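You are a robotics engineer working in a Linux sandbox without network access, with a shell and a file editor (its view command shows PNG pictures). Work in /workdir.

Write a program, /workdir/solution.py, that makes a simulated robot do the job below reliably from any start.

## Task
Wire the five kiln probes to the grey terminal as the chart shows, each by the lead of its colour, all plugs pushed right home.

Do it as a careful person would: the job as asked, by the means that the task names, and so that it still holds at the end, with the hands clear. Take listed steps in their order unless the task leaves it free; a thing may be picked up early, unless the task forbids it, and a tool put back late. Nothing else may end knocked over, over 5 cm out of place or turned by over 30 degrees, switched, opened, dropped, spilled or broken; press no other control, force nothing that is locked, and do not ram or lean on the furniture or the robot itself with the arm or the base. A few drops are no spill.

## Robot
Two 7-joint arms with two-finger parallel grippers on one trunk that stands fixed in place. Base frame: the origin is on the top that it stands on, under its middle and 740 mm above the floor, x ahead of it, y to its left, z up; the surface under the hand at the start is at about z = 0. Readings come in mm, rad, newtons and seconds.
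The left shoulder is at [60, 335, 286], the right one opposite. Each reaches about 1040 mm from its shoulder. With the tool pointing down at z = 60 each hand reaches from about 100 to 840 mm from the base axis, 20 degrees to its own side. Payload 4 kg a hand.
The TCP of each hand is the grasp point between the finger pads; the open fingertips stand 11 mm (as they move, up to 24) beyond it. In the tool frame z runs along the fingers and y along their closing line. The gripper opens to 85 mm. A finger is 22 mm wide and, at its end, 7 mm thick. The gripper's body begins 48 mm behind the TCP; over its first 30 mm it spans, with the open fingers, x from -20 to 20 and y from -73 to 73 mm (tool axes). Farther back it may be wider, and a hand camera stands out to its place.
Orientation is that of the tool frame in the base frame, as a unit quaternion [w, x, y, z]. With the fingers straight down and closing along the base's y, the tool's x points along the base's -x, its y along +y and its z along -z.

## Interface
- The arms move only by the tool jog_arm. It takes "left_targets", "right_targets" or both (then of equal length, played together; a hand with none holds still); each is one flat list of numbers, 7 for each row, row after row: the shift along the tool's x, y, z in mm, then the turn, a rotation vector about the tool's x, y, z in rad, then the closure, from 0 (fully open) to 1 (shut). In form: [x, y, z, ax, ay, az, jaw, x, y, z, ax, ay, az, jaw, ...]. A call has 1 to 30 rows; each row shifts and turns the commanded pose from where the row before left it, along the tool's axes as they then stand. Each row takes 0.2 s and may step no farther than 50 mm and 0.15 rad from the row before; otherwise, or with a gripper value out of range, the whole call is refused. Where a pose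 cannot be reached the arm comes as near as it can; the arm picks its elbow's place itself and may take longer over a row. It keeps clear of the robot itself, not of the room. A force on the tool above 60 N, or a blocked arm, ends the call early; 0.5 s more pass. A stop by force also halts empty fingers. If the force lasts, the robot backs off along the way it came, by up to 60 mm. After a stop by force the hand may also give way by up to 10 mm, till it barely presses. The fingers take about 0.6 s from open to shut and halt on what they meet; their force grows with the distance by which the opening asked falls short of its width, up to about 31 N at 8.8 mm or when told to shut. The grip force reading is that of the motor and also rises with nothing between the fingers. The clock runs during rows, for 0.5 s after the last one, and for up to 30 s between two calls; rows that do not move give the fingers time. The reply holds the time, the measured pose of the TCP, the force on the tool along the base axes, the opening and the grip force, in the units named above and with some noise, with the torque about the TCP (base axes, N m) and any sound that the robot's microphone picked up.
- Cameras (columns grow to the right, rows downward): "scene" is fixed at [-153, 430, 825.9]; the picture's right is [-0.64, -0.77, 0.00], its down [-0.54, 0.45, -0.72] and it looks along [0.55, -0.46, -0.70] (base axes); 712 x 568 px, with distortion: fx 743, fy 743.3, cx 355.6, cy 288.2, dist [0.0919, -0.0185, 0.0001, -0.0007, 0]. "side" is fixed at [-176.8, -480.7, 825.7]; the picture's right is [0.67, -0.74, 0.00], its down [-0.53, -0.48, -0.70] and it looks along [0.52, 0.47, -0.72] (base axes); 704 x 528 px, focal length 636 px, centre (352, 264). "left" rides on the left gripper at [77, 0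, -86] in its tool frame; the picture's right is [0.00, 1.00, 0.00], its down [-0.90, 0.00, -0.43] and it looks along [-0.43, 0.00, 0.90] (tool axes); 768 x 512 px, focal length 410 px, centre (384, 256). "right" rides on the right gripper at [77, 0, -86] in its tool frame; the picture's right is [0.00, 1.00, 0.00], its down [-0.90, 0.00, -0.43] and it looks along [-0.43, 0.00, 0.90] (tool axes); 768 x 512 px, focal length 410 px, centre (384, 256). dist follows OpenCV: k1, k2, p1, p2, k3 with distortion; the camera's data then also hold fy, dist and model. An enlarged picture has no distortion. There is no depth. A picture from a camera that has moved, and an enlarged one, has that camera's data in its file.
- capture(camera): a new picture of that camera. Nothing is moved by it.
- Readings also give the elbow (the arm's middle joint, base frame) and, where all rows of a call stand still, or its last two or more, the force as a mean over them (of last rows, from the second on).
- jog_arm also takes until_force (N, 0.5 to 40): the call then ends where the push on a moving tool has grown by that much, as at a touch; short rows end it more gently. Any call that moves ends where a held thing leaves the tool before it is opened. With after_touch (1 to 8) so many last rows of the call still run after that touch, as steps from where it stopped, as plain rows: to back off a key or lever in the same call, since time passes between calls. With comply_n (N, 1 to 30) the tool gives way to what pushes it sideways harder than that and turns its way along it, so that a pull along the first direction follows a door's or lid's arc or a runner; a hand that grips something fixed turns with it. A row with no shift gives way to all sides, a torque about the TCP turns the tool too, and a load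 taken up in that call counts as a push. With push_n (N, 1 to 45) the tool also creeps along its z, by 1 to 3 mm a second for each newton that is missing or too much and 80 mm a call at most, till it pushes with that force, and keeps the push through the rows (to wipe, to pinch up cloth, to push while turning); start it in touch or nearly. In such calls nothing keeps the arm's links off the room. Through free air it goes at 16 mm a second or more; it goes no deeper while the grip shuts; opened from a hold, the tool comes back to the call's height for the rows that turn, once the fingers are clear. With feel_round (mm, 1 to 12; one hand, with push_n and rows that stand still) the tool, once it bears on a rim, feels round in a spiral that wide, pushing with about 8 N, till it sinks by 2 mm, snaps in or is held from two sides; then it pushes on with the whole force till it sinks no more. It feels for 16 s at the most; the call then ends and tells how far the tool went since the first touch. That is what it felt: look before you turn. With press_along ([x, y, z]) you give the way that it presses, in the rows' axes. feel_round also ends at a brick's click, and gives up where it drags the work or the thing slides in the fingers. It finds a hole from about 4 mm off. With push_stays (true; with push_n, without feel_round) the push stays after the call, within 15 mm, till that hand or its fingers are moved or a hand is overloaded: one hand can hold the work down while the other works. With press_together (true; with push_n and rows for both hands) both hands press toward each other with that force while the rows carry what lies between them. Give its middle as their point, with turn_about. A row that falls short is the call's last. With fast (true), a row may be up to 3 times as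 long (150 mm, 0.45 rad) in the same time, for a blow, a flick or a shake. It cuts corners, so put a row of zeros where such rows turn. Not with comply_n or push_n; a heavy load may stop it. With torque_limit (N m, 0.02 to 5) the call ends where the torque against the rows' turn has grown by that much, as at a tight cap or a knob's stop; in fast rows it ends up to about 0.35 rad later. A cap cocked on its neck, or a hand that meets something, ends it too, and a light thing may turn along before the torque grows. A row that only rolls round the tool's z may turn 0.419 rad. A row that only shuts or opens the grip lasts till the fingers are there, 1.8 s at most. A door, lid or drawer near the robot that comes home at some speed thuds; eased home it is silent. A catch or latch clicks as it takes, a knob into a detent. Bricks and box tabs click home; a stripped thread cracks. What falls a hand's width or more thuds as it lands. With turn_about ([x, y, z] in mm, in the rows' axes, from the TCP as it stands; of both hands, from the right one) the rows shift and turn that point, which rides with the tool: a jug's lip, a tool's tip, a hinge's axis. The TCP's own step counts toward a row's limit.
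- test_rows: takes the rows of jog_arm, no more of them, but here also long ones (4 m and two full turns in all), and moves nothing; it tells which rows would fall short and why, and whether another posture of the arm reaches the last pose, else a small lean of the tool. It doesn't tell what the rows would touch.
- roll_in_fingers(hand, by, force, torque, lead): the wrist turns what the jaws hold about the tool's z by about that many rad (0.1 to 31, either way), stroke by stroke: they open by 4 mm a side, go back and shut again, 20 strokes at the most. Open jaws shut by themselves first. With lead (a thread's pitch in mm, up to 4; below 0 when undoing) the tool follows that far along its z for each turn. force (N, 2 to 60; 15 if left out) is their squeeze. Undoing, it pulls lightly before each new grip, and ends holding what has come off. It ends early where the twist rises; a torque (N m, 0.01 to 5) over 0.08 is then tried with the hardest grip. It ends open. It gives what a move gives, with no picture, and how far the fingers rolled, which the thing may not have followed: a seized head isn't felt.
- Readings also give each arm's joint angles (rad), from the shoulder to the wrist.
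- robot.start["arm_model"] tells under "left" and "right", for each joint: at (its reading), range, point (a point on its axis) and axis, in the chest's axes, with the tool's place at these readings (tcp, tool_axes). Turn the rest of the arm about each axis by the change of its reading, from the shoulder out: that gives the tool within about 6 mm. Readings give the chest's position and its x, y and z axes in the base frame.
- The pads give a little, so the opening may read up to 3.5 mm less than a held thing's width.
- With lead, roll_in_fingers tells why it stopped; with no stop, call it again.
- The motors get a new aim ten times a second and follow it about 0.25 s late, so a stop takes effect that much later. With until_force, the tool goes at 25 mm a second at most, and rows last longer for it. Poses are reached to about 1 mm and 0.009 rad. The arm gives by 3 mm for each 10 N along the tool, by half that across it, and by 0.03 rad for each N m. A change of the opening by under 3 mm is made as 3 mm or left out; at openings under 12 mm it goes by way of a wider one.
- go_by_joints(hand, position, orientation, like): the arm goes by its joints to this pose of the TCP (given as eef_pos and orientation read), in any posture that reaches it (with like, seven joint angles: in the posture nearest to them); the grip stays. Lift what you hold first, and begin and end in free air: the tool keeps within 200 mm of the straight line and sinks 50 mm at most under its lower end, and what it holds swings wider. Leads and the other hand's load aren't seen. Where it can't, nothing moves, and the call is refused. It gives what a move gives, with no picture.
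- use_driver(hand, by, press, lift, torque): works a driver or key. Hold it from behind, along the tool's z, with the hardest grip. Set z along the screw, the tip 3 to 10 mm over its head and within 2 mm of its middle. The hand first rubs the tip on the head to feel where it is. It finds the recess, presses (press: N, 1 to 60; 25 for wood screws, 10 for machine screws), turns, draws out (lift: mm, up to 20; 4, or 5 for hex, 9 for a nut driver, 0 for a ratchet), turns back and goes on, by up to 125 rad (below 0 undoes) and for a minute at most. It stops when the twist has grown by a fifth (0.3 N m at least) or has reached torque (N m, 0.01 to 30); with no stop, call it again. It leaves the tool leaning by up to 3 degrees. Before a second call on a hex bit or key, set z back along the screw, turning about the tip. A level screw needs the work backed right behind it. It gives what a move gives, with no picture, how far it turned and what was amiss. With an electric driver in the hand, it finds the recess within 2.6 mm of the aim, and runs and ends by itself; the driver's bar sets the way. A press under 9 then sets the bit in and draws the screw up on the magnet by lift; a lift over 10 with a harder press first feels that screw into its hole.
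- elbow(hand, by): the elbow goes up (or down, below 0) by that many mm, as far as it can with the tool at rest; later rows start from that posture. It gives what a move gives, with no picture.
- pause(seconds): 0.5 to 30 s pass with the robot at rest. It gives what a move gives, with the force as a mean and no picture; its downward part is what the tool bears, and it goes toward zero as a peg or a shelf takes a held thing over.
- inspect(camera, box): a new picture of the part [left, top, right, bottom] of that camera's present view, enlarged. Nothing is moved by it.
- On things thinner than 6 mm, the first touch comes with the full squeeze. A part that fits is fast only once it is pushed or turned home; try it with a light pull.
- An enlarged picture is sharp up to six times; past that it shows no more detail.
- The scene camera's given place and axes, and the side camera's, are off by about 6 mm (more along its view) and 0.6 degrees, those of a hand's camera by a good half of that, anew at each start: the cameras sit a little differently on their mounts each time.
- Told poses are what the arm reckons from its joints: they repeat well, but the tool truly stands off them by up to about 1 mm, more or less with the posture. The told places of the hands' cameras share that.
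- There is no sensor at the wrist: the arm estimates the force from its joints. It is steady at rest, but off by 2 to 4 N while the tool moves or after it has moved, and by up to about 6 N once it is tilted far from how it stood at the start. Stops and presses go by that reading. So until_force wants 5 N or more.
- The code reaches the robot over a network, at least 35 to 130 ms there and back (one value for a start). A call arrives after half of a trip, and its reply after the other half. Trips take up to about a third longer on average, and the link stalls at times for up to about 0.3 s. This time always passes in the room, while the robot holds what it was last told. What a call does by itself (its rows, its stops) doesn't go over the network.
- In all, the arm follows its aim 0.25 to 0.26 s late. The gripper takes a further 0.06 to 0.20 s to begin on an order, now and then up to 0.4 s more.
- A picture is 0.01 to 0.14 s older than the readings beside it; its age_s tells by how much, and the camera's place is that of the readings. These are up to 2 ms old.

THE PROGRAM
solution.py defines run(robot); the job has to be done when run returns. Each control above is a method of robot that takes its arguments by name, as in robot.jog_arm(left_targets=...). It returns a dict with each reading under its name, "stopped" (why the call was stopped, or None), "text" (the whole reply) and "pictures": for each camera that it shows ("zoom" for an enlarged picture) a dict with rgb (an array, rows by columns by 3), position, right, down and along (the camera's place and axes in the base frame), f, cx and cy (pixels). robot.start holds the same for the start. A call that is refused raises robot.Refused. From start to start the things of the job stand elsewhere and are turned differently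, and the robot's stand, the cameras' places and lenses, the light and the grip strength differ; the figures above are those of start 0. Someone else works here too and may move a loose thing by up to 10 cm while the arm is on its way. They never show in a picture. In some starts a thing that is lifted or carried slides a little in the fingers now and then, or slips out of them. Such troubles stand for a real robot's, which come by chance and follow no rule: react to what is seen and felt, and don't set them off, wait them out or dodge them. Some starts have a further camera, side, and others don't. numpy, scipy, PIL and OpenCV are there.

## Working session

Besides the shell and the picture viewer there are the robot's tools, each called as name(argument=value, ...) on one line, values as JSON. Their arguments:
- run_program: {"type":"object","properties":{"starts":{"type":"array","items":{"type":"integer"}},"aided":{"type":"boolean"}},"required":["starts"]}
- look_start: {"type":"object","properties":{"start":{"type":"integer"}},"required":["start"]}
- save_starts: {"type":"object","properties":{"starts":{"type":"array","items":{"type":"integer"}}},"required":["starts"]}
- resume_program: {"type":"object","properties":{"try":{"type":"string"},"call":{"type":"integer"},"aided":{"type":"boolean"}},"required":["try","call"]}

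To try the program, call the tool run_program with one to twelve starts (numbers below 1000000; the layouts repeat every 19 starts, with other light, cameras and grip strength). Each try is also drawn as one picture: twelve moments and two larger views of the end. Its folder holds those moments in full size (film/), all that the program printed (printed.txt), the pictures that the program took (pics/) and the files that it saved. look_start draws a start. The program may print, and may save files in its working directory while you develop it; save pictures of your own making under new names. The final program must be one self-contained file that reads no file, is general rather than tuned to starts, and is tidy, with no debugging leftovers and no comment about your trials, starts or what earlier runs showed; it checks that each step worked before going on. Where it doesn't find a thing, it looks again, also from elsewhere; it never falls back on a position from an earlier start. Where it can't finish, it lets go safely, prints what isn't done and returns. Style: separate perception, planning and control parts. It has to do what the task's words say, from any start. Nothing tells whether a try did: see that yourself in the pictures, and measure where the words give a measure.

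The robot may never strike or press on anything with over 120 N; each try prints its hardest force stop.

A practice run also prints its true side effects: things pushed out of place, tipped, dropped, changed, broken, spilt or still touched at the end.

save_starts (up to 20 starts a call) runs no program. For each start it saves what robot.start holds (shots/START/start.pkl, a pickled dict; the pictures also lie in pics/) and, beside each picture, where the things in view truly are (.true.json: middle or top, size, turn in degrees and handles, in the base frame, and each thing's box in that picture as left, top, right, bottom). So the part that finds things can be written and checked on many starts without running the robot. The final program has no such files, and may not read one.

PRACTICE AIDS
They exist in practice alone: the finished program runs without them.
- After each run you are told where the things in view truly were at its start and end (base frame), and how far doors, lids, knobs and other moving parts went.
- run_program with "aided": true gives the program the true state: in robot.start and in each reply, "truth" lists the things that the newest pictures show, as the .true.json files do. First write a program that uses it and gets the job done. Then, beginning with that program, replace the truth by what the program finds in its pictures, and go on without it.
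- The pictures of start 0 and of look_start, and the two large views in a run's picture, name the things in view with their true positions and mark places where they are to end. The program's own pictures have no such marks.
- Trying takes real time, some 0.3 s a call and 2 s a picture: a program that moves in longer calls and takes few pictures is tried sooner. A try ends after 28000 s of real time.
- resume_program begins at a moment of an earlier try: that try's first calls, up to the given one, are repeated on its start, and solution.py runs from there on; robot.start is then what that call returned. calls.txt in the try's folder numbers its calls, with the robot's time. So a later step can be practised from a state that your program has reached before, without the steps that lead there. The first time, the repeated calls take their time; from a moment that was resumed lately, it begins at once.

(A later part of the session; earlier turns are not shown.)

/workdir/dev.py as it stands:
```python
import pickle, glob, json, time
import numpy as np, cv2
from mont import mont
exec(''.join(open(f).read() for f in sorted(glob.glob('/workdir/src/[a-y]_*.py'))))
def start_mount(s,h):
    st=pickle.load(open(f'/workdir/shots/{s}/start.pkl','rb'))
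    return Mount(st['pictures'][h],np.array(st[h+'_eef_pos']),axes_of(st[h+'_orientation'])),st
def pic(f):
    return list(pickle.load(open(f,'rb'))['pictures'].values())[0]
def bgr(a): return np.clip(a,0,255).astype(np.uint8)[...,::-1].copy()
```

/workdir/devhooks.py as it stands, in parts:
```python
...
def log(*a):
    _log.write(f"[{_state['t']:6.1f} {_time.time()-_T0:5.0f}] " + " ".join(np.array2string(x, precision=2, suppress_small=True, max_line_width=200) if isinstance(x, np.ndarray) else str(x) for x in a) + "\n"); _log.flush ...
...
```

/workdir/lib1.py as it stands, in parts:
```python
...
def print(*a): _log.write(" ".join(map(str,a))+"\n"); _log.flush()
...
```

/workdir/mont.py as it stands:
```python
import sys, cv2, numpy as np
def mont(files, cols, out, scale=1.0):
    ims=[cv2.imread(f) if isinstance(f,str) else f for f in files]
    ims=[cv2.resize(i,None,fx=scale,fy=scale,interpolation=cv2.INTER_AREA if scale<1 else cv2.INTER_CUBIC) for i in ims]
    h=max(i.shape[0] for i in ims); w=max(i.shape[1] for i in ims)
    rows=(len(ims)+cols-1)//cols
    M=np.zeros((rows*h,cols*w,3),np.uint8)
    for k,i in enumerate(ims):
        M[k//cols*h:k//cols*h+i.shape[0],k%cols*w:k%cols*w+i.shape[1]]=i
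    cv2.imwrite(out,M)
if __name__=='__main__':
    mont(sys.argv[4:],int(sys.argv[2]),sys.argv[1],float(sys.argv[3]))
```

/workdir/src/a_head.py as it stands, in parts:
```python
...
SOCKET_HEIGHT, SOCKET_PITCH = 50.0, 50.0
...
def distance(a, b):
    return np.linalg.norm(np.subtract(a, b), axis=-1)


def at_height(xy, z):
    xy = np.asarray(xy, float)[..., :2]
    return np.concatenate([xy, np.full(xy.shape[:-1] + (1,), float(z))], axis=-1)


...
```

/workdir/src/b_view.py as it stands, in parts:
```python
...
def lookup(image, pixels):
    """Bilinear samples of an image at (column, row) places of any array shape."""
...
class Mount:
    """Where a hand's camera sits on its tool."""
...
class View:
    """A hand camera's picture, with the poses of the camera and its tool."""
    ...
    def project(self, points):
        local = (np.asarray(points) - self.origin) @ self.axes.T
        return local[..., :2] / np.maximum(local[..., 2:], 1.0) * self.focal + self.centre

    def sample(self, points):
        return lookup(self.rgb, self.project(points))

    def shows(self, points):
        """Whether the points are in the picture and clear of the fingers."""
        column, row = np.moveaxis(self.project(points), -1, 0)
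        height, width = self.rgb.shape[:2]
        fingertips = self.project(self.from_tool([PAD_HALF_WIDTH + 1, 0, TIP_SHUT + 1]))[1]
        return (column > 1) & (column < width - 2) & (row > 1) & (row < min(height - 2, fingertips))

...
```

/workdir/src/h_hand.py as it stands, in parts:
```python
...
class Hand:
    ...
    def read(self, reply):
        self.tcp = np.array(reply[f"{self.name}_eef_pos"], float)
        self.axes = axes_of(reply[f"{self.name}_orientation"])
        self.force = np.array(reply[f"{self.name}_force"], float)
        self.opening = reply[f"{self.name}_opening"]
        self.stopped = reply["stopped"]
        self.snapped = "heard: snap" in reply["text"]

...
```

run_program(starts=[21,22,23,25,28,30,31,32,33,37], aided=true)

```text
start 21: the program ran to its end; ended at 31 s after 22 calls; force stops 0; side effects: none; picture: runs/007_start21/film.png
truly, at the start (base frame, mm): red lead middle [415.0, -15.0, 4.0]; red plug middle [400.0, 243.0, 7.0], turned 179.0 degrees; red plug middle [418.0, -274.0, 7.0], turned 2.0 degrees; yellow lead middle [348.0, 202.0, 3.0]; yellow plug middle [305.0, 458.0, 7.0], turned -170.0 degrees; yellow plug middle [410.0, -50.0, 8.0], turned 12.0 degrees; green lead middle [296.0, 74.0, 3.0]; green plug middle [291.0, 335.0, 7.0], turned -179.0 degrees; green plug middle [301.0, -185.0, 7.0], turned 2.0 degrees; black lead middle [401.0, 103.0, 3.0]; black plug middle [426.0, 360.0, 7.0], turned 174.0 degrees; black plug middle [373.0, -154.0, 7.0], turned -3.0 degrees; blue lead middle [238.0, 56.0, 3.0]; blue plug middle [256.0, 315.0, 7.0], turned -4.0 degrees; blue plug middle [218.0, -204.0, 7.0], turned 175.0 degrees; wiring chart middle [714.0, 55.0, 133.0], turned -90.0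 degrees
truly, at the end (base frame, mm): red lead middle [415.0, -15.0, 4.0]; red plug middle [400.0, 243.0, 7.0], turned 179.0 degrees; red plug middle [418.0, -274.0, 7.0], turned 2.0 degrees; yellow lead middle [348.0, 202.0, 3.0]; yellow plug middle [305.0, 458.0, 7.0], turned -170.0 degrees; yellow plug middle [410.0, -50.0, 8.0], turned 12.0 degrees; green lead middle [296.0, 74.0, 3.0]; green plug middle [291.0, 335.0, 7.0], turned -179.0 degrees; green plug middle [301.0, -185.0, 7.0], turned 2.0 degrees; black lead middle [401.0, 103.0, 3.0]; black plug middle [426.0, 360.0, 7.0], turned 174.0 degrees; black plug middle [373.0, -154.0, 7.0], turned -3.0 degrees; blue lead middle [238.0, 56.0, 3.0]; blue plug middle [256.0, 315.0, 7.0], turned -4.0 degrees; blue plug middle [218.0, -204.0, 7.0], turned 175.0 degrees; wiring chart middle [714.0, 55.0, 133.0], turned -90.0 degrees

start 22: the program ran to its end; ended at 18 s after 22 calls; force stops 0; side effects: none; picture: runs/007_start22/film.png
truly, at the start (base frame, mm): red lead middle [288.0, -48.0, 3.0]; red plug middle [279.0, 211.0, 7.0], turned 2.0 degrees; red plug middle [295.0, -308.0, 7.0], turned -179.0 degrees; yellow lead middle [146.0, 50.0, 3.0]; yellow plug middle [142.0, 309.0, 7.0], turned -180.0 degrees; yellow plug middle [150.0, -211.0, 7.0], turned 1.0 degrees; green lead middle [246.0, 30.0, 3.0]; green plug middle [246.0, 290.0, 7.0], turned 179.0 degrees; green plug middle [246.0, -230.0, 7.0], turned 0.0 degrees; black lead middle [340.0, 119.0, 3.0]; black plug middle [355.0, 379.0, 7.0], turned 177.0 degrees; black plug middle [328.0, -140.0, 7.0], turned -2.0 degrees; blue lead middle [196.0, 111.0, 3.0]; blue plug middle [183.0, 370.0, 7.0], turned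 3.0 degrees; blue plug middle [208.0, -149.0, 7.0], turned -178.0 degrees; wiring chart middle [646.0, 4.0, 133.0], turned -93.0 degrees
truly, at the end (base frame, mm): red lead middle [288.0, -48.0, 3.0]; red plug middle [279.0, 211.0, 7.0], turned 2.0 degrees; red plug middle [295.0, -308.0, 7.0], turned -179.0 degrees; yellow lead middle [146.0, 50.0, 3.0]; yellow plug middle [142.0, 309.0, 7.0], turned -180.0 degrees; yellow plug middle [150.0, -211.0, 7.0], turned 1.0 degrees; green lead middle [246.0, 30.0, 3.0]; green plug middle [246.0, 290.0, 7.0], turned 179.0 degrees; green plug middle [246.0, -230.0, 7.0], turned 0.0 degrees; black lead middle [340.0, 119.0, 3.0]; black plug middle [355.0, 379.0, 7.0], turned 177.0 degrees; black plug middle [328.0, -140.0, 7.0], turned -2.0 degrees; blue lead middle [196.0, 111.0, 3.0]; blue plug middle [183.0, 370.0, 7.0], turned 3.0 degrees; blue plug middle [208.0, -149.0, 7.0], turned -178.0 degrees; wiring chart middle [646.0, 4.0, 133.0], turned -93.0 degrees

start 23: the program ran to its end; ended at 30 s after 22 calls; force stops 0; side effects: none; picture: runs/007_start23/film.png
truly, at the start (base frame, mm): red lead middle [339.0, -65.0, 3.0]; red plug middle [336.0, 195.0, 7.0], turned 1.0 degrees; red plug middle [340.0, -325.0, 7.0], turned 180.0 degrees; yellow lead middle [173.0, -54.0, 3.0]; yellow plug middle [182.0, 205.0, 7.0], turned 178.0 degrees; yellow plug middle [165.0, -314.0, 7.0], turned -1.0 degrees; green lead middle [380.0, -144.0, 3.0]; green plug middle [432.0, 97.0, 7.0], turned 146.0 degrees; green plug middle [416.0, -398.0, 7.0], turned 10.0 degrees; black lead middle [406.0, -31.0, 3.0]; black plug middle [411.0, 227.0, 7.0], turned 178.0 degrees; black plug middle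 [444.0, -281.0, 7.0], turned 23.0 degrees; blue lead middle [227.0, -151.0, 3.0]; blue plug middle [187.0, 106.0, 7.0], turned 9.0 degrees; blue plug middle [266.0, -408.0, 7.0], turned -172.0 degrees; wiring chart middle [714.0, -145.0, 133.0], turned -90.0 degrees
truly, at the end (base frame, mm): red lead middle [339.0, -65.0, 3.0]; red plug middle [336.0, 195.0, 7.0], turned 1.0 degrees; red plug middle [340.0, -325.0, 7.0], turned 180.0 degrees; yellow lead middle [173.0, -54.0, 3.0]; yellow plug middle [182.0, 205.0, 7.0], turned 178.0 degrees; yellow plug middle [165.0, -314.0, 7.0], turned -1.0 degrees; green lead middle [380.0, -144.0, 3.0]; green plug middle [432.0, 97.0, 7.0], turned 146.0 degrees; green plug middle [416.0, -398.0, 7.0], turned 10.0 degrees; black lead middle [406.0, -31.0, 3.0]; black plug middle [411.0, 227.0, 7.0], turned 178.0 degrees; black plug middle [444.0, -281.0, 7.0], turned 23.0 degrees; blue lead middle [227.0, -151.0, 3.0]; blue plug middle [187.0, 106.0, 7.0], turned 9.0 degrees; blue plug middle [266.0, -408.0, 7.0], turned -172.0 degrees; wiring chart middle [714.0, -145.0, 133.0], turned -90.0 degrees

start 25: the program ran to its end; ended at 14 s after 22 calls; force stops 0; side effects: none; picture: runs/007_start25/film.png
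truly, at the start (base frame, mm): red lead middle [385.0, 27.0, 5.0]; red plug middle [417.0, 283.0, 7.0], turned -12.0 degrees; red plug middle [340.0, -226.0, 7.0], turned 172.0 degrees; yellow lead middle [202.0, 136.0, 3.0]; yellow plug middle [207.0, 396.0, 7.0], turned 179.0 degrees; yellow plug middle [198.0, -124.0, 7.0], turned 0.0 degrees; green lead middle [362.0, -114.0, 5.0]; green plug middle [402.0, 142.0, 7.0], turned -179.0 degrees; green plug middle [302.0, -366.0, 7.0], turned -15.0 degrees; black lead middle [353.0, 6.0, 4.0]; black plug middle [313.0, 263.0, 8.0], turned -3.0 degrees; black plug middle [390.0, -251.0, 7.0], turned -177.0 degrees; blue lead middle [321.0, 129.0, 3.0]; blue plug middle [322.0, 388.0, 7.0], turned 2.0 degrees; blue plug middle [316.0, -131.0, 7.0], turned 179.0 degrees; wiring chart middle [704.0, -76.0, 133.0], turned -93.0 degrees
truly, at the end (base frame, mm): red lead middle [385.0, 27.0, 5.0]; red plug middle [417.0, 283.0, 7.0], turned -12.0 degrees; red plug middle [340.0, -226.0, 7.0], turned 172.0 degrees; yellow lead middle [202.0, 136.0, 3.0]; yellow plug middle [207.0, 396.0, 7.0], turned 179.0 degrees; yellow plug middle [198.0, -124.0, 7.0], turned 0.0 degrees; green lead middle [362.0, -114.0, 5.0]; green plug middle [402.0, 142.0, 7.0], turned -179.0 degrees; green plug middle [302.0, -366.0, 7.0], turned -15.0 degrees; black lead middle [353.0, 6.0, 4.0]; black plug middle [313.0, 263.0, 8.0], turned -3.0 degrees; black plug middle [390.0, -251.0, 7.0], turned -177.0 degrees; blue lead middle [321.0, 129.0, 3.0]; blue plug middle [322.0, 388.0, 7.0], turned 2.0 degrees; blue plug middle [316.0, -131.0, 7.0], turned 179.0 degrees; wiring chart middle [704.0, -76.0, 133.0], turned -93.0 degrees

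start 28: the program ran to its end; ended at 16 s after 22 calls; force stops 0; side effects: none; picture: runs/007_start28/film.png
truly, at the start (base frame, mm): red lead middle [367.0, -99.0, 4.0]; red plug middle [352.0, 152.0, 7.0], turned -9.0 degrees; red plug middle [376.0, -348.0, 7.0], turned 165.0 degrees; yellow lead middle [175.0, -6.0, 3.0]; yellow plug middle [212.0, 251.0, 7.0], turned 171.0 degrees; yellow plug middle [139.0, -264.0, 7.0], turned -8.0 degrees; green lead middle [301.0, 3.0, 3.0]; green plug middle [299.0, 263.0, 7.0], turned 180.0 degrees; green plug middle [303.0, -256.0, 7.0], turned 1.0 degrees; black lead middle [378.0, 18.0, 3.0]; black plug middle [390.0, 275.0, 7.0], turned 178.0 degrees; black plug middle [363.0, -238.0, 7.0], turned 7.0 degrees; blue lead middle [373.0, 114.0, 4.0]; blue plug middle [339.0, 370.0, 7.0], turned 7.0 degrees; blue plug middle [410.0, -143.0, 7.0], turned -175.0 degrees; wiring chart middle [692.0, -64.0, 133.0], turned -85.0 degrees
truly, at the end (base frame, mm): red lead middle [367.0, -99.0, 4.0]; red plug middle [352.0, 152.0, 7.0], turned -9.0 degrees; red plug middle [376.0, -348.0, 7.0], turned 165.0 degrees; yellow lead middle [175.0, -6.0, 3.0]; yellow plug middle [212.0, 251.0, 7.0], turned 171.0 degrees; yellow plug middle [139.0, -264.0, 7.0], turned -8.0 degrees; green lead middle [301.0, 3.0, 3.0]; green plug middle [299.0, 263.0, 7.0], turned 180.0 degrees; green plug middle [303.0, -256.0, 7.0], turned 1.0 degrees; black lead middle [378.0, 18.0, 3.0]; black plug middle [390.0, 275.0, 7.0], turned 178.0 degrees; black plug middle [363.0, -238.0, 7.0], turned 7.0 degrees; blue lead middle [373.0, 114.0, 4.0]; blue plug middle [339.0, 370.0, 7.0], turned 7.0 degrees; blue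 plug middle [410.0, -143.0, 7.0], turned -175.0 degrees; wiring chart middle [692.0, -64.0, 133.0], turned -85.0 degrees

start 30: the program ran to its end; ended at 30 s after 22 calls; force stops 0; side effects: none; picture: runs/007_start30/film.png
truly, at the start (base frame, mm): red lead middle [344.0, -94.0, 3.0]; red plug middle [343.0, 166.0, 7.0], turned -3.0 degrees; red plug middle [336.0, -353.0, 7.0], turned 179.0 degrees; yellow lead middle [195.0, -23.0, 3.0]; yellow plug middle [189.0, 236.0, 7.0], turned -179.0 degrees; yellow plug middle [202.0, -283.0, 7.0], turned 2.0 degrees; green lead middle [339.0, 15.0, 3.0]; green plug middle [396.0, 269.0, 7.0], turned 167.0 degrees; green plug middle [282.0, -238.0, 7.0], turned -12.0 degrees; black lead middle [384.0, -118.0, 3.0]; black plug middle [377.0, 142.0, 7.0], turned -179.0 degrees; black plug middle [393.0, -378.0, 7.0], turned 2.0 degrees; blue lead middle [232.0, -121.0, 3.0]; blue plug middle [261.0, 137.0, 7.0], turned -6.0 degrees; blue plug middle [202.0, -380.0, 7.0], turned 173.0 degrees; wiring chart middle [691.0, -180.0, 133.0], turned -96.0 degrees
truly, at the end (base frame, mm): red lead middle [344.0, -94.0, 3.0]; red plug middle [343.0, 166.0, 7.0], turned -3.0 degrees; red plug middle [336.0, -353.0, 7.0], turned 179.0 degrees; yellow lead middle [195.0, -23.0, 3.0]; yellow plug middle [189.0, 236.0, 7.0], turned -179.0 degrees; yellow plug middle [202.0, -283.0, 7.0], turned 2.0 degrees; green lead middle [339.0, 15.0, 3.0]; green plug middle [396.0, 269.0, 7.0], turned 167.0 degrees; green plug middle [282.0, -238.0, 7.0], turned -12.0 degrees; black lead middle [384.0, -118.0, 3.0]; black plug middle [377.0, 142.0, 7.0], turned -179.0 degrees; black plug middle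 [393.0, -378.0, 7.0], turned 2.0 degrees; blue lead middle [232.0, -121.0, 3.0]; blue plug middle [261.0, 137.0, 7.0], turned -6.0 degrees; blue plug middle [202.0, -380.0, 7.0], turned 173.0 degrees; wiring chart middle [691.0, -180.0, 133.0], turned -96.0 degrees

start 31: the program ran to its end; ended at 16 s after 22 calls; force stops 0; side effects: none; picture: runs/007_start31/film.png
truly, at the start (base frame, mm): red lead middle [231.0, -60.0, 3.0]; red plug middle [234.0, 199.0, 7.0], turned 178.0 degrees; red plug middle [234.0, -320.0, 7.0], turned 1.0 degrees; yellow lead middle [201.0, 179.0, 4.0]; yellow plug middle [202.0, 438.0, 7.0], turned -2.0 degrees; yellow plug middle [219.0, -77.0, 8.0], turned -153.0 degrees; green lead middle [209.0, 42.0, 4.0]; green plug middle [217.0, 299.0, 7.0], turned -3.0 degrees; green plug middle [206.0, -215.0, 7.0], turned -175.0 degrees; black lead middle [322.0, 97.0, 3.0]; black plug middle [307.0, 357.0, 7.0], turned -177.0 degrees; black plug middle [340.0, -162.0, 7.0], turned 4.0 degrees; blue lead middle [121.0, 14.0, 3.0]; blue plug middle [133.0, 274.0, 7.0], turned -2.0 degrees; blue plug middle [108.0, -246.0, 7.0], turned 177.0 degrees; wiring chart middle [606.0, -15.0, 133.0], turned -93.0 degrees
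truly, at the end (base frame, mm): red lead middle [231.0, -60.0, 3.0]; red plug middle [234.0, 199.0, 7.0], turned 178.0 degrees; red plug middle [234.0, -320.0, 7.0], turned 1.0 degrees; yellow lead middle [201.0, 179.0, 4.0]; yellow plug middle [202.0, 438.0, 7.0], turned -2.0 degrees; yellow plug middle [219.0, -77.0, 8.0], turned -153.0 degrees; green lead middle [209.0, 42.0, 4.0]; green plug middle [217.0, 299.0, 7.0], turned -3.0 degrees; green plug middle [206.0, -215.0, 7.0], turned -175.0 degrees; black lead middle [322.0, 97.0, 3.0]; black plug middle [307.0, 357.0, 7.0], turned -177.0 degrees; black plug middle [340.0, -162.0, 7.0], turned 4.0 degrees; blue lead middle [121.0, 14.0, 3.0]; blue plug middle [133.0, 274.0, 7.0], turned -2.0 degrees; blue plug middle [108.0, -246.0, 7.0], turned 177.0 degrees; wiring chart middle [606.0, -15.0, 133.0], turned -93.0 degrees

start 32: the program ran to its end; ended at 19 s after 22 calls; force stops 0; side effects: none; picture: runs/007_start32/film.png
truly, at the start (base frame, mm): red lead middle [298.0, -134.0, 4.0]; red plug middle [311.0, 116.0, 7.0], turned -17.0 degrees; red plug middle [313.0, -388.0, 7.0], turned 177.0 degrees; yellow lead middle [124.0, 6.0, 3.0]; yellow plug middle [136.0, 266.0, 7.0], turned 177.0 degrees; yellow plug middle [112.0, -254.0, 7.0], turned -2.0 degrees; green lead middle [255.0, -166.0, 3.0]; green plug middle [251.0, 94.0, 7.0], turned -180.0 degrees; green plug middle [260.0, -426.0, 7.0], turned 1.0 degrees; black lead middle [316.0, -4.0, 3.0]; black plug middle [328.0, 250.0, 7.0], turned 1.0 degrees; black plug middle [234.0, -246.0, 8.0], turned 155.0 degrees; blue lead middle [198.0, -130.0, 3.0]; blue plug middle [183.0, 129.0, 7.0], turned 4.0 degrees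; blue plug middle [212.0, -390.0, 7.0], turned -177.0 degrees; wiring chart middle [646.0, -120.0, 133.0], turned -89.0 degrees
truly, at the end (base frame, mm): red lead middle [298.0, -134.0, 4.0]; red plug middle [311.0, 116.0, 7.0], turned -17.0 degrees; red plug middle [313.0, -388.0, 7.0], turned 177.0 degrees; yellow lead middle [124.0, 6.0, 3.0]; yellow plug middle [136.0, 266.0, 7.0], turned 177.0 degrees; yellow plug middle [112.0, -254.0, 7.0], turned -2.0 degrees; green lead middle [255.0, -166.0, 3.0]; green plug middle [251.0, 94.0, 7.0], turned -180.0 degrees; green plug middle [260.0, -426.0, 7.0], turned 1.0 degrees; black lead middle [316.0, -4.0, 3.0]; black plug middle [328.0, 250.0, 7.0], turned 1.0 degrees; black plug middle [234.0, -246.0, 8.0], turned 155.0 degrees; blue lead middle [198.0, -130.0, 3.0]; blue plug middle [183.0, 129.0, 7.0], turned 4.0 degrees; blue plug middle [212.0, -390.0, 7.0], turned -177.0 degrees; wiring chart middle [646.0, -120.0, 133.0], turned -89.0 degrees

start 33: the program ran to its end; ended at 13 s after 22 calls; force stops 0; side effects: none; picture: runs/007_start33/film.png
truly, at the start (base frame, mm): red lead middle [360.0, -79.0, 3.0]; red plug middle [323.0, 179.0, 7.0], turned 8.0 degrees; red plug middle [395.0, -336.0, 7.0], turned -173.0 degrees; yellow lead middle [251.0, 159.0, 3.0]; yellow plug middle [285.0, 417.0, 7.0], turned 172.0 degrees; yellow plug middle [218.0, -99.0, 7.0], turned -7.0 degrees; green lead middle [310.0, 74.0, 3.0]; green plug middle [328.0, 334.0, 7.0], turned 176.0 degrees; green plug middle [293.0, -185.0, 7.0], turned -3.0 degrees; black lead middle [430.0, 45.0, 3.0]; black plug middle [435.0, 305.0, 7.0], turned 179.0 degrees; black plug middle [429.0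, -215.0, 7.0], turned 0.0 degrees; blue lead middle [250.0, -42.0, 4.0]; blue plug middle [177.0, 198.0, 7.0], turned 34.0 degrees; blue plug middle [259.0, -300.0, 7.0], turned -180.0 degrees; wiring chart middle [693.0, -27.0, 133.0], turned -96.0 degrees
truly, at the end (base frame, mm): red lead middle [360.0, -79.0, 3.0]; red plug middle [323.0, 179.0, 7.0], turned 8.0 degrees; red plug middle [395.0, -336.0, 7.0], turned -173.0 degrees; yellow lead middle [251.0, 159.0, 3.0]; yellow plug middle [285.0, 417.0, 7.0], turned 172.0 degrees; yellow plug middle [218.0, -99.0, 7.0], turned -7.0 degrees; green lead middle [310.0, 74.0, 3.0]; green plug middle [328.0, 334.0, 7.0], turned 176.0 degrees; green plug middle [293.0, -185.0, 7.0], turned -3.0 degrees; black lead middle [430.0, 45.0, 3.0]; black plug middle [435.0, 305.0, 7.0], turned 179.0 degrees; black plug middle [429.0, -215.0, 7.0], turned 0.0 degrees; blue lead middle [250.0, -42.0, 4.0]; blue plug middle [177.0, 198.0, 7.0], turned 34.0 degrees; blue plug middle [259.0, -300.0, 7.0], turned -180.0 degrees; wiring chart middle [693.0, -27.0, 133.0], turned -96.0 degrees

start 37: the program ran to its end; ended at 19 s after 22 calls; force stops 0; side effects: none; picture: runs/007_start37/film.png
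truly, at the start (base frame, mm): red lead middle [408.0, -245.0, 3.0]; red plug middle [427.0, 14.0, 7.0], turned -4.0 degrees; red plug middle [387.0, -504.0, 7.0], turned 175.0 degrees; yellow lead middle [173.0, -163.0, 3.0]; yellow plug middle [188.0, 96.0, 7.0], turned 176.0 degrees; yellow plug middle [158.0, -423.0, 7.0], turned -3.0 degrees; green lead middle [301.0, -120.0, 3.0]; green plug middle [296.0, 140.0, 7.0], turned -179.0 degrees; green plug middle [308.0, -380.0, 7.0], turned 2.0 degrees; black lead middle [407.0, -42.0, 3.0]; black plug middle [426.0, 218.0, 7.0], turned 175.0 degrees; black plug middle [390.0, -301.0, 7.0], turned -3.0 degrees; blue lead middle [227.0, -205.0, 3.0]; blue plug middle [250.0, 54.0, 7.0], turned -5.0 degrees; blue plug middle [202.0, -464.0, 7.0], turned 174.0 degrees; wiring chart middle [694.0, -157.0, 133.0], turned -96.0 degrees
truly, at the end (base frame, mm): red lead middle [408.0, -245.0, 3.0]; red plug middle [427.0, 14.0, 7.0], turned -4.0 degrees; red plug middle [387.0, -504.0, 7.0], turned 175.0 degrees; yellow lead middle [173.0, -163.0, 3.0]; yellow plug middle [188.0, 96.0, 7.0], turned 176.0 degrees; yellow plug middle [158.0, -423.0, 7.0], turned -3.0 degrees; green lead middle [301.0, -120.0, 3.0]; green plug middle [296.0, 140.0, 7.0], turned -179.0 degrees; green plug middle [308.0, -380.0, 7.0], turned 2.0 degrees; black lead middle [407.0, -42.0, 3.0]; black plug middle [426.0, 218.0, 7.0], turned 175.0 degrees; black plug middle [390.0, -301.0, 7.0], turned -3.0 degrees; blue lead middle [227.0, -205.0, 3.0]; blue plug middle [250.0, 54.0, 7.0], turned -5.0 degrees; blue plug middle [202.0, -464.0, 7.0], turned 174.0 degrees; wiring chart middle [694.0, -157.0, 133.0], turned -96.0 degrees
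```

```bash
cd /workdir; cut -c1-200 runs/007_start21/log.txt; grep -h "err\|told" runs/007_*/log.txt | cut -c16- | paste - - - | head -20; grep -h "short\|REFUS" runs/007_*/log.txt | cut -c1-300; tail -qn1 runs/007_*/log.txt | cut -c1-30
cat >> dev.py <<'E'
def load(f):
    d=pickle.load(open(f,'rb')); p=dict(d['pic']); p['rgb']=cv2.imdecode(np.frombuffer(p['png'],np.uint8),1)[...,::-1]
    m=Mount.__new__(Mount); m.__dict__.update(d['mount'])
    v=View(p,m); v.truth=d['truth']; v.hand=d['hand']; v.opening=d['opening']; v.mount=m; v.pic=p
    return v
def L(run,n): return load(f'/workdir/runs/{run}/p{n:03d}.pkl')
E
python3 - <<'E'
from dev import *
mont([bgr(L('007_start25',n).rgb)[::-1,::-1] for n in range(1,15)],4,'view/m1.png',0.55)
E
```

```text
[  16.5    12] #1   go_ l 0 {'hand': 'left', 'position': [350.0, 200.0, 350.0], 'orientation': [0, 0, 1, 0], 'like': [0.3, 0.2, -0.2, 1.6, 0.0, 1.4, 2.6]} [350.8, 200.6, 349.7] yaw 0.0 pitch 0.0 F [0.
[  18.7    15] #2   go_ r 0 {'hand': 'right', 'position': [350.0, -200.0, 350.0], 'orientation': [0, 0, 1, 0], 'like': [0.3, 0.2, -0.2, 1.6, 0.0, 1.4, 2.6]} [350.2, -200.4, 349.8] yaw 0.0 pitch 0.3 F 
[  19.8    17] #4 PIC p001 capture {'camera': 'left'}
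[  19.8    17] told at start [ 77.1   0.2 -86.3]
[  19.8    17] told [ 77.2    0.16 -86.1 ]
[  19.8    18] err [-2.79 -3.75 -0.31] 0.6945449957479151
[  21.6    21] #6 PIC p002 capture {'camera': 'right'}
[  21.6    21] told at start [ 76.63   0.37 -86.05]
[  21.6    21] told [ 76.56   0.25 -85.91]
[  21.6    22] err [ 1.63  2.68 -1.63] 0.6883582498461029
[  23.2    23] #7   jog l 2  [289.2, 189.3, 400.4] yaw 0.1 pitch -9.6 F [0.2, 1.0, 0.3] op 85.0 0.0  
[  23.2    23] #7   jog r 2  [289.7, -190.3, 400.7] yaw -0.2 pitch -9.9 F [0.4, -0.1, 0.3] op 85.0 0.2  
[  23.2    24] #8 PIC p003 capture {'camera': 'left'}
[  23.2    25] #9 PIC p004 capture {'camera': 'right'}
[  25.4    27] #10   jog l 5  [288.8, 119.9, 289.7] yaw 0.2 pitch 21.7 F [0.3, 1.4, -0.4] op 85.0 0.1  
[  25.4    27] #10   jog r 5  [289.8, -119.5, 290.0] yaw 0.2 pitch 21.7 F [0.0, -0.5, -0.8] op 85.0 0.0  
[  25.4    28] #11 PIC p005 capture {'camera': 'left'}
[  25.4    30] #12 PIC p006 capture {'camera': 'right'}
[  27.5    31] #13   jog l 5  [314.3, 325.1, 269.9] yaw -0.7 pitch 25.0 F [0.8, 1.1, 0.8] op 85.0 0.0  
[  27.5    31] #13   jog r 5  [313.6, -94.9, 270.1] yaw -0.0 pitch 25.1 F [-0.4, 1.6, -0.1] op 85.0 0.2  
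[  27.5    34] #14 PIC p007 capture {'camera': 'left'}
[  27.5    35] #15 PIC p008 inspect {'camera': 'left', 'box': [112, 185, 307, 251]}
[  27.5    36] #16 PIC p009 inspect {'camera': 'left', 'box': [331, 184, 627, 250]}
[  27.5    38] #17 PIC p010 capture {'camera': 'right'}
[  27.5    39] #18 PIC p011 inspect {'camera': 'right', 'box': [467, 188, 662, 253]}
[  27.5    40] #19 PIC p012 inspect {'camera': 'right', 'box': [151, 188, 442, 253]}
[  30.4    42] #20   jog l 5  [330.5, 399.4, 400.3] yaw 0.6 pitch 0.1 F [-0.4, -0.2, 0.6] op 85.0 0.1  
[  30.4    42] #20   jog r 5  [394.8, 54.8, 399.7] yaw -0.1 pitch 34.4 F [-0.6, 0.6, -0.6] op 85.0 0.1  
[  30.4    43] #21 PIC p013 capture {'camera': 'right'}
[  30.4    44] #22 PIC p014 inspect {'camera': 'right', 'box': [195, 91, 569, 356]}
told at start [ 77.1   0.2 -86.3]	told [ 77.2    0.16 -86.1 ]	err [-2.79 -3.75 -0.31] 0.6945449957479151
told at start [ 76.63   0.37 -86.05]	told [ 76.56   0.25 -85.91]	err [ 1.63  2.68 -1.63] 0.6883582498461029
told at start [ 76.7  -0.3 -85.7]	told [ 76.5   -0.35 -85.8 ]	err [-1.96  1.33 -0.05] 0.6255693776289806
told at start [ 77.1  -0.3 -85.9]	told [ 77.2   -0.19 -85.6 ]	err [ 2.52 -0.23 -3.64] 0.7203337799555243
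told at start [ 76.7   -0.07 -86.2 ]	told [ 76.64   0.02 -85.89]	err [-0.21 -0.44  0.11] 0.6216309805724615
told at start [ 77.13  -0.45 -85.65]	told [ 77.3   -0.51 -85.5 ]	err [0.48 1.24 2.28] 0.611266339664237
told at start [ 77.03  -0.07 -86.05]	told [ 77.03   0.23 -86.15]	err [ 5.1  -0.98  1.38] 0.7219000746857804
told at start [ 76.63   0.42 -85.65]	told [ 76.88   0.62 -85.75]	err [ 0.14 -0.96  2.25] 0.6765574135601158
told at start [ 76.9   -0.28 -86.4 ]	told [ 77.23  -0.28 -86.06]	err [ 0.83 -0.69 -6.03] 0.7050766739732525
told at start [ 77.4  -0.6 -85.7]	told [ 77.27  -0.13 -85.75]	err [ 0.28 -3.33 -0.17] 0.6956053077486427
told at start [ 77.23  -0.27 -85.65]	told [ 77.4   -0.28 -85.5 ]	err [-2.68 -1.67 -3.59] 0.6636315982119454
told at start [ 76.73   0.65 -85.85]	told [ 76.48   0.68 -85.96]	err [ 1.06 -0.72 -1.09] 0.5894420791827787
told at start [ 76.97   0.23 -85.85]	told [ 76.75   0.25 -86.19]	err [ 3.12 -1.58  5.96] 0.7070775917611429
told at start [ 76.3    0.27 -85.7 ]	told [ 76.1    0.27 -85.7 ]	err [ 1.48 -3.18 -2.71] 0.7059472703766679
told at start [ 76.9   -0.03 -86.1 ]	told [ 76.4   -0.15 -86.2 ]	err [ 1.78  0.67 -0.27] 0.6736322820338341
told at start [ 76.5  -0.2 -85.6]	told [ 76.53  -0.62 -85.95]	err [6.43 0.49 0.68] 0.6693247589201081
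told at start [ 76.6   0.4 -85.9]	told [ 76.5    0.22 -85.9 ]	err [-0.17 -0.75  6.63] 0.6941448956893408
told at start [ 76.6   0.3 -85.9]	told [ 76.3   0.2 -86. ]	err [ 3.13 -0.29 -5.32] 0.7269923604624218
told at start [ 76.6  -0.3 -85.9]	told [ 76.57  -0.08 -85.75]	err [ 0.19 -2.63 -0.03] 0.7171505962485272
told at start [ 76.9   -0.53 -85.8 ]	told [ 76.68  -0.7  -86.16]	err [0.8  0.32 2.58] 0.6062279893983396
[  30.4    44] #22 PIC p014 in
[  17.9    33] #22 PIC p014 in
[  29.9    44] #22 PIC p014 in
[  13.9    33] #22 PIC p014 in
[  16.1    32] #22 PIC p014 in
[  30.0    43] #22 PIC p014 in
[  16.1    34] #22 PIC p014 in
[  18.7    32] #22 PIC p014 in
[  12.5    30] #22 PIC p014 in
[  18.5    31] #22 PIC p014 in
```

View /workdir/view/m1.png

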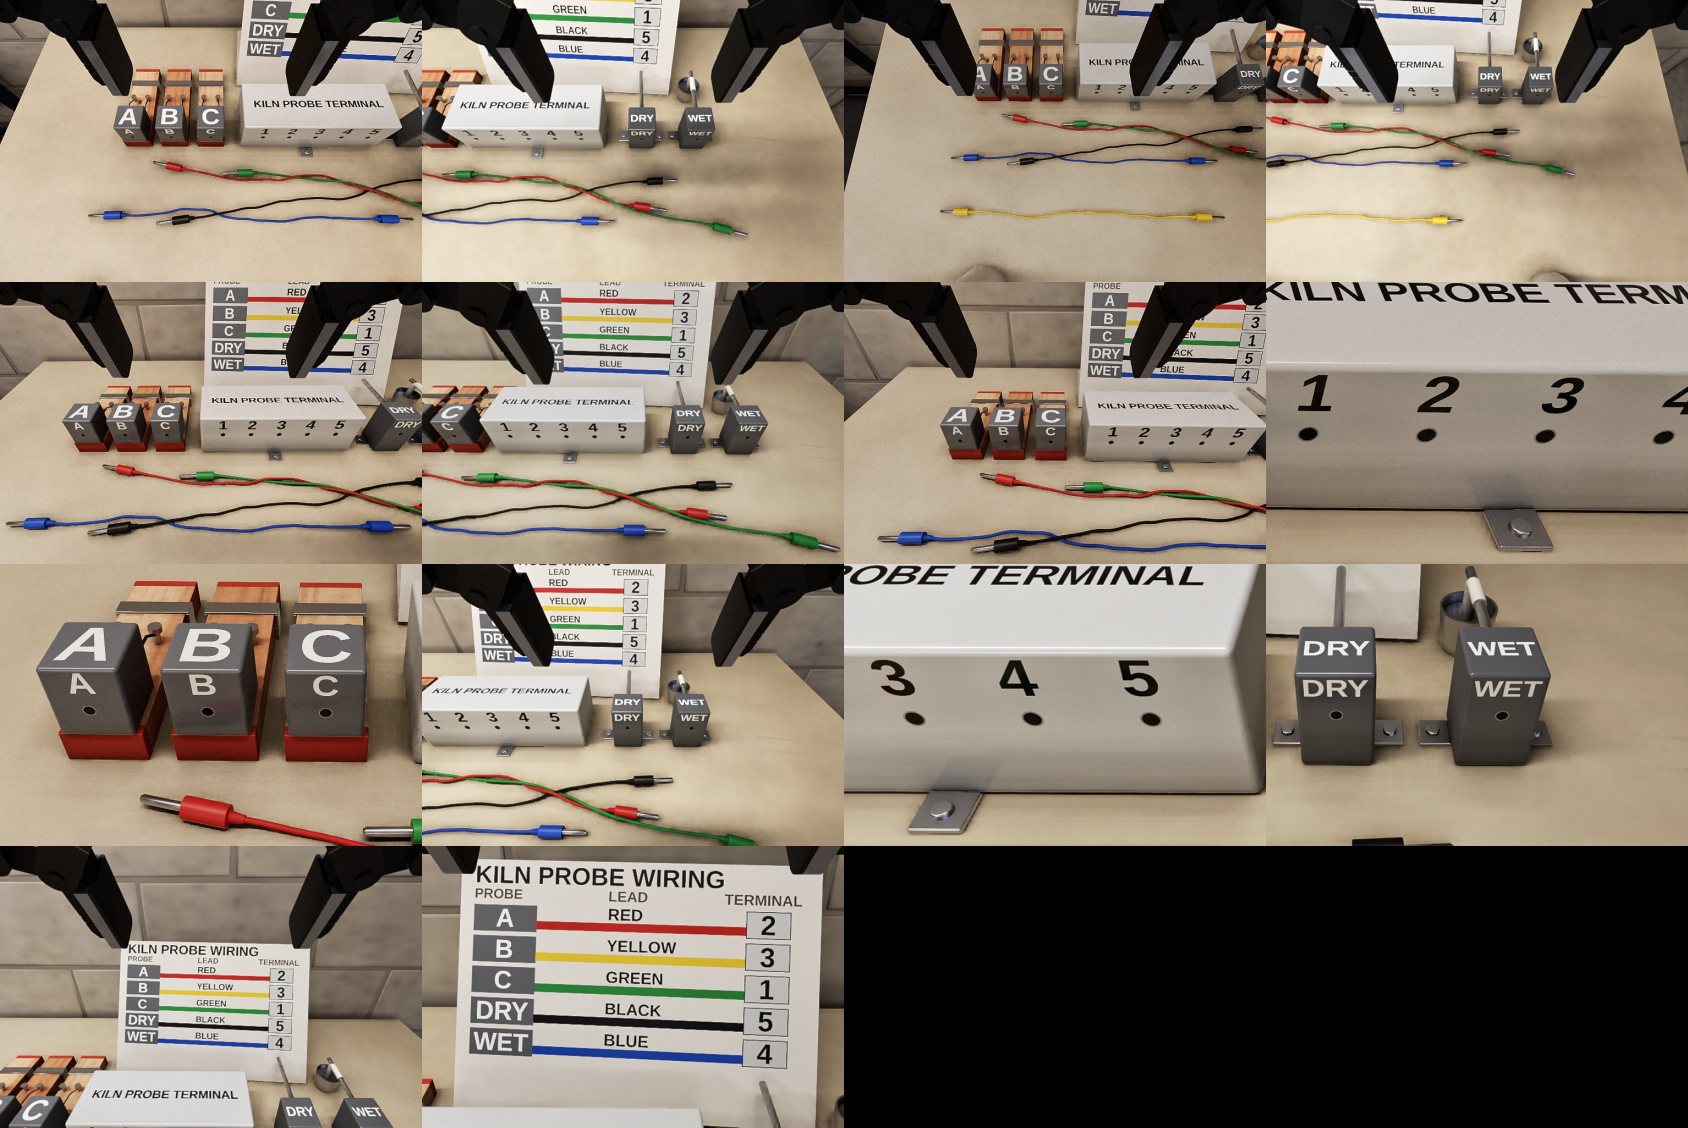

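```bash
cd /workdir && cat > src/c_sockets.py <<'E'
# ---------------------------------------------------------------------------
# Perception: sockets
# ---------------------------------------------------------------------------

def socket_contrast(view, places):
    """How much darker a socket-sized spot on an upright face is than all round it."""
    blur = max(0.5, 0.5 * view.focal / distance(view.origin, places.reshape(-1, 3).mean(axis=0)))
    shade = np.log(cv2.GaussianBlur(view.rgb.mean(axis=2), (0, 0), blur) + 12)
    turns = np.linspace(0, 2 * np.pi, 8, endpoint=False)
    circle = np.stack([0 * turns, np.cos(turns), np.sin(turns)], axis=-1)
    inside = np.mean([lookup(shade, view.project(places + 2.0 * step)) for step in circle], axis=0)
    outside = np.min([lookup(shade, view.project(places + 6.0 * step)) for step in circle], axis=0)
    return np.where(view.shows(places, margin=6 * blur), outside - inside, 0.0)


def find_terminal(view):
    """The middle one of five evenly spaced sockets in a row, or None."""
    xs, ys = np.arange(280.0, 600.0), np.arange(-420.0, 421.0)
    places = at_height(np.stack(np.meshgrid(xs, ys, indexing="ij"), axis=-1), SOCKET_HEIGHT)
    contrast = socket_contrast(view, places)
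    nearby = ndimage.maximum_filter(contrast, size=(7, 5))
    weakest = np.min([np.roll(nearby, int(k * SOCKET_PITCH), axis=1) for k in range(-2, 3)], axis=0)
    score = np.minimum(contrast, weakest) + 0.1 * contrast
    best = np.unravel_index(np.argmax(score), score.shape)
    return places[best], score[best], np.max(np.where(distance(places, places[best]) > 15, score, 0))
E
python3 - <<'E'
p='/workdir/src/b_view.py'; s=open(p).read()
s=s.replace('def shows(self, points):','def shows(self, points, margin=1.0):')
s=s.replace('return (column > 1) & (column < width - 2) & (row > 1) & (row < min(height - 2, fingertips))','inside = np.minimum(np.minimum(column, width - 1 - column), np.minimum(row, height - 1 - row))\n        return (inside > margin) & (row < fingertips)')
open(p,'w').write(s)
from dev import *
RUNS=sorted(r.split('/')[-1] for r in glob.glob('runs/007_*'))
ims=[]
for r in RUNS:
    out=[]
    for n in (1,2,5,6,7,10):
        t=time.time(); v=L(r,n)
        if n<3: v.mount.error=L(r,n+2).mount.error; v=View(v.pic,v.mount)
        p,s,s2=find_terminal(v); out.append(f'{p[:2]} {s:.2f}/{s2:.2f}')
    print(r,' | '.join(out),round(time.time()-t,2))
    row=[]
    for n,(y0,y1) in ((9,(400,170)),(8,(130,-20)),(11,(20,-130)),(12,(-170,-380))):
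        v=L(r,n); Y,Z=np.meshgrid(p[1]+np.arange(y0,y1,-0.4),np.arange(92,30,-0.4))
        row.append(bgr(v.sample(np.stack([0*Y+p[0],Y,Z],-1))))
    ims.append(np.hstack(row))
mont(ims,1,'view/m1.png',0.9)
E
```

```text
007_start21 [458. 101.] 1.09/0.12 | [460.  98.] 0.88/0.10 | [458. 101.] 2.05/0.24 | [460.  99.] 1.98/0.22 | [459. 102.] 1.93/0.21 | [460.  99.] 1.85/0.22 0.18
007_start22 [408.  51.] 0.48/0.17 | [408.  47.] 0.22/0.06 | [407.  51.] 1.71/0.16 | [408.  47.] 0.99/0.16 | [408.  52.] 1.68/0.17 | [407.  47.] 1.21/0.13 0.19
007_start23 [456. -93.] 0.56/0.07 | [ 458. -100.] 1.11/0.07 | [457. -95.] 1.67/0.23 | [457. -99.] 2.02/0.15 | [456. -94.] 1.73/0.19 | [ 458. -100.] 1.97/0.21 0.2
007_start25 [460.  -2.] 1.12/0.22 | [460.  -4.] 0.79/0.07 | [459.  -1.] 2.09/0.22 | [460.  -3.] 1.78/0.21 | [459.   0.] 2.08/0.19 | [460.  -4.] 1.66/0.19 0.2
007_start28 [457.   1.] 0.59/0.07 | [457.  -2.] 0.64/0.07 | [457.   1.] 1.45/0.15 | [457.  -2.] 1.48/0.09 | [457.   2.] 1.55/0.11 | [456.  -4.] 1.48/0.18 0.21
007_start30 [456. -96.] 0.48/0.07 | [ 458. -101.] 0.39/0.04 | [457. -98.] 1.63/0.16 | [ 458. -101.] 1.07/0.13 | [456. -97.] 1.76/0.17 | [ 458. -103.] 1.06/0.10 0.19
007_start31 [357.  51.] 0.11/0.05 | [359.  55.] 0.15/0.10 | [357.  52.] 1.20/0.08 | [359.  53.] 1.53/0.19 | [357. 102.] 0.16/0.14 | [359.  52.] 0.21/0.19 0.19
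007_start32 [407. -45.] 0.47/0.07 | [409. -52.] 0.30/0.12 | [407. -46.] 1.59/0.19 | [410. -51.] 1.24/0.08 | [407. -46.] 1.70/0.17 | [409. -52.] 1.24/0.13 0.23
007_start33 [458.  49.] 0.81/0.08 | [456.  49.] 0.82/0.10 | [457.  49.] 1.73/0.09 | [455.  48.] 1.51/0.14 | [459.  50.] 1.69/0.18 | [455.  47.] 1.53/0.17 0.2
007_start37 [457. -95.] 0.26/0.03 | [ 454. -103.] 0.95/0.07 | [458. -98.] 1.04/0.14 | [ 453. -102.] 2.01/0.22 | [458. -97.] 1.12/0.17 | [ 453. -105.] 1.94/0.18 0.22
```

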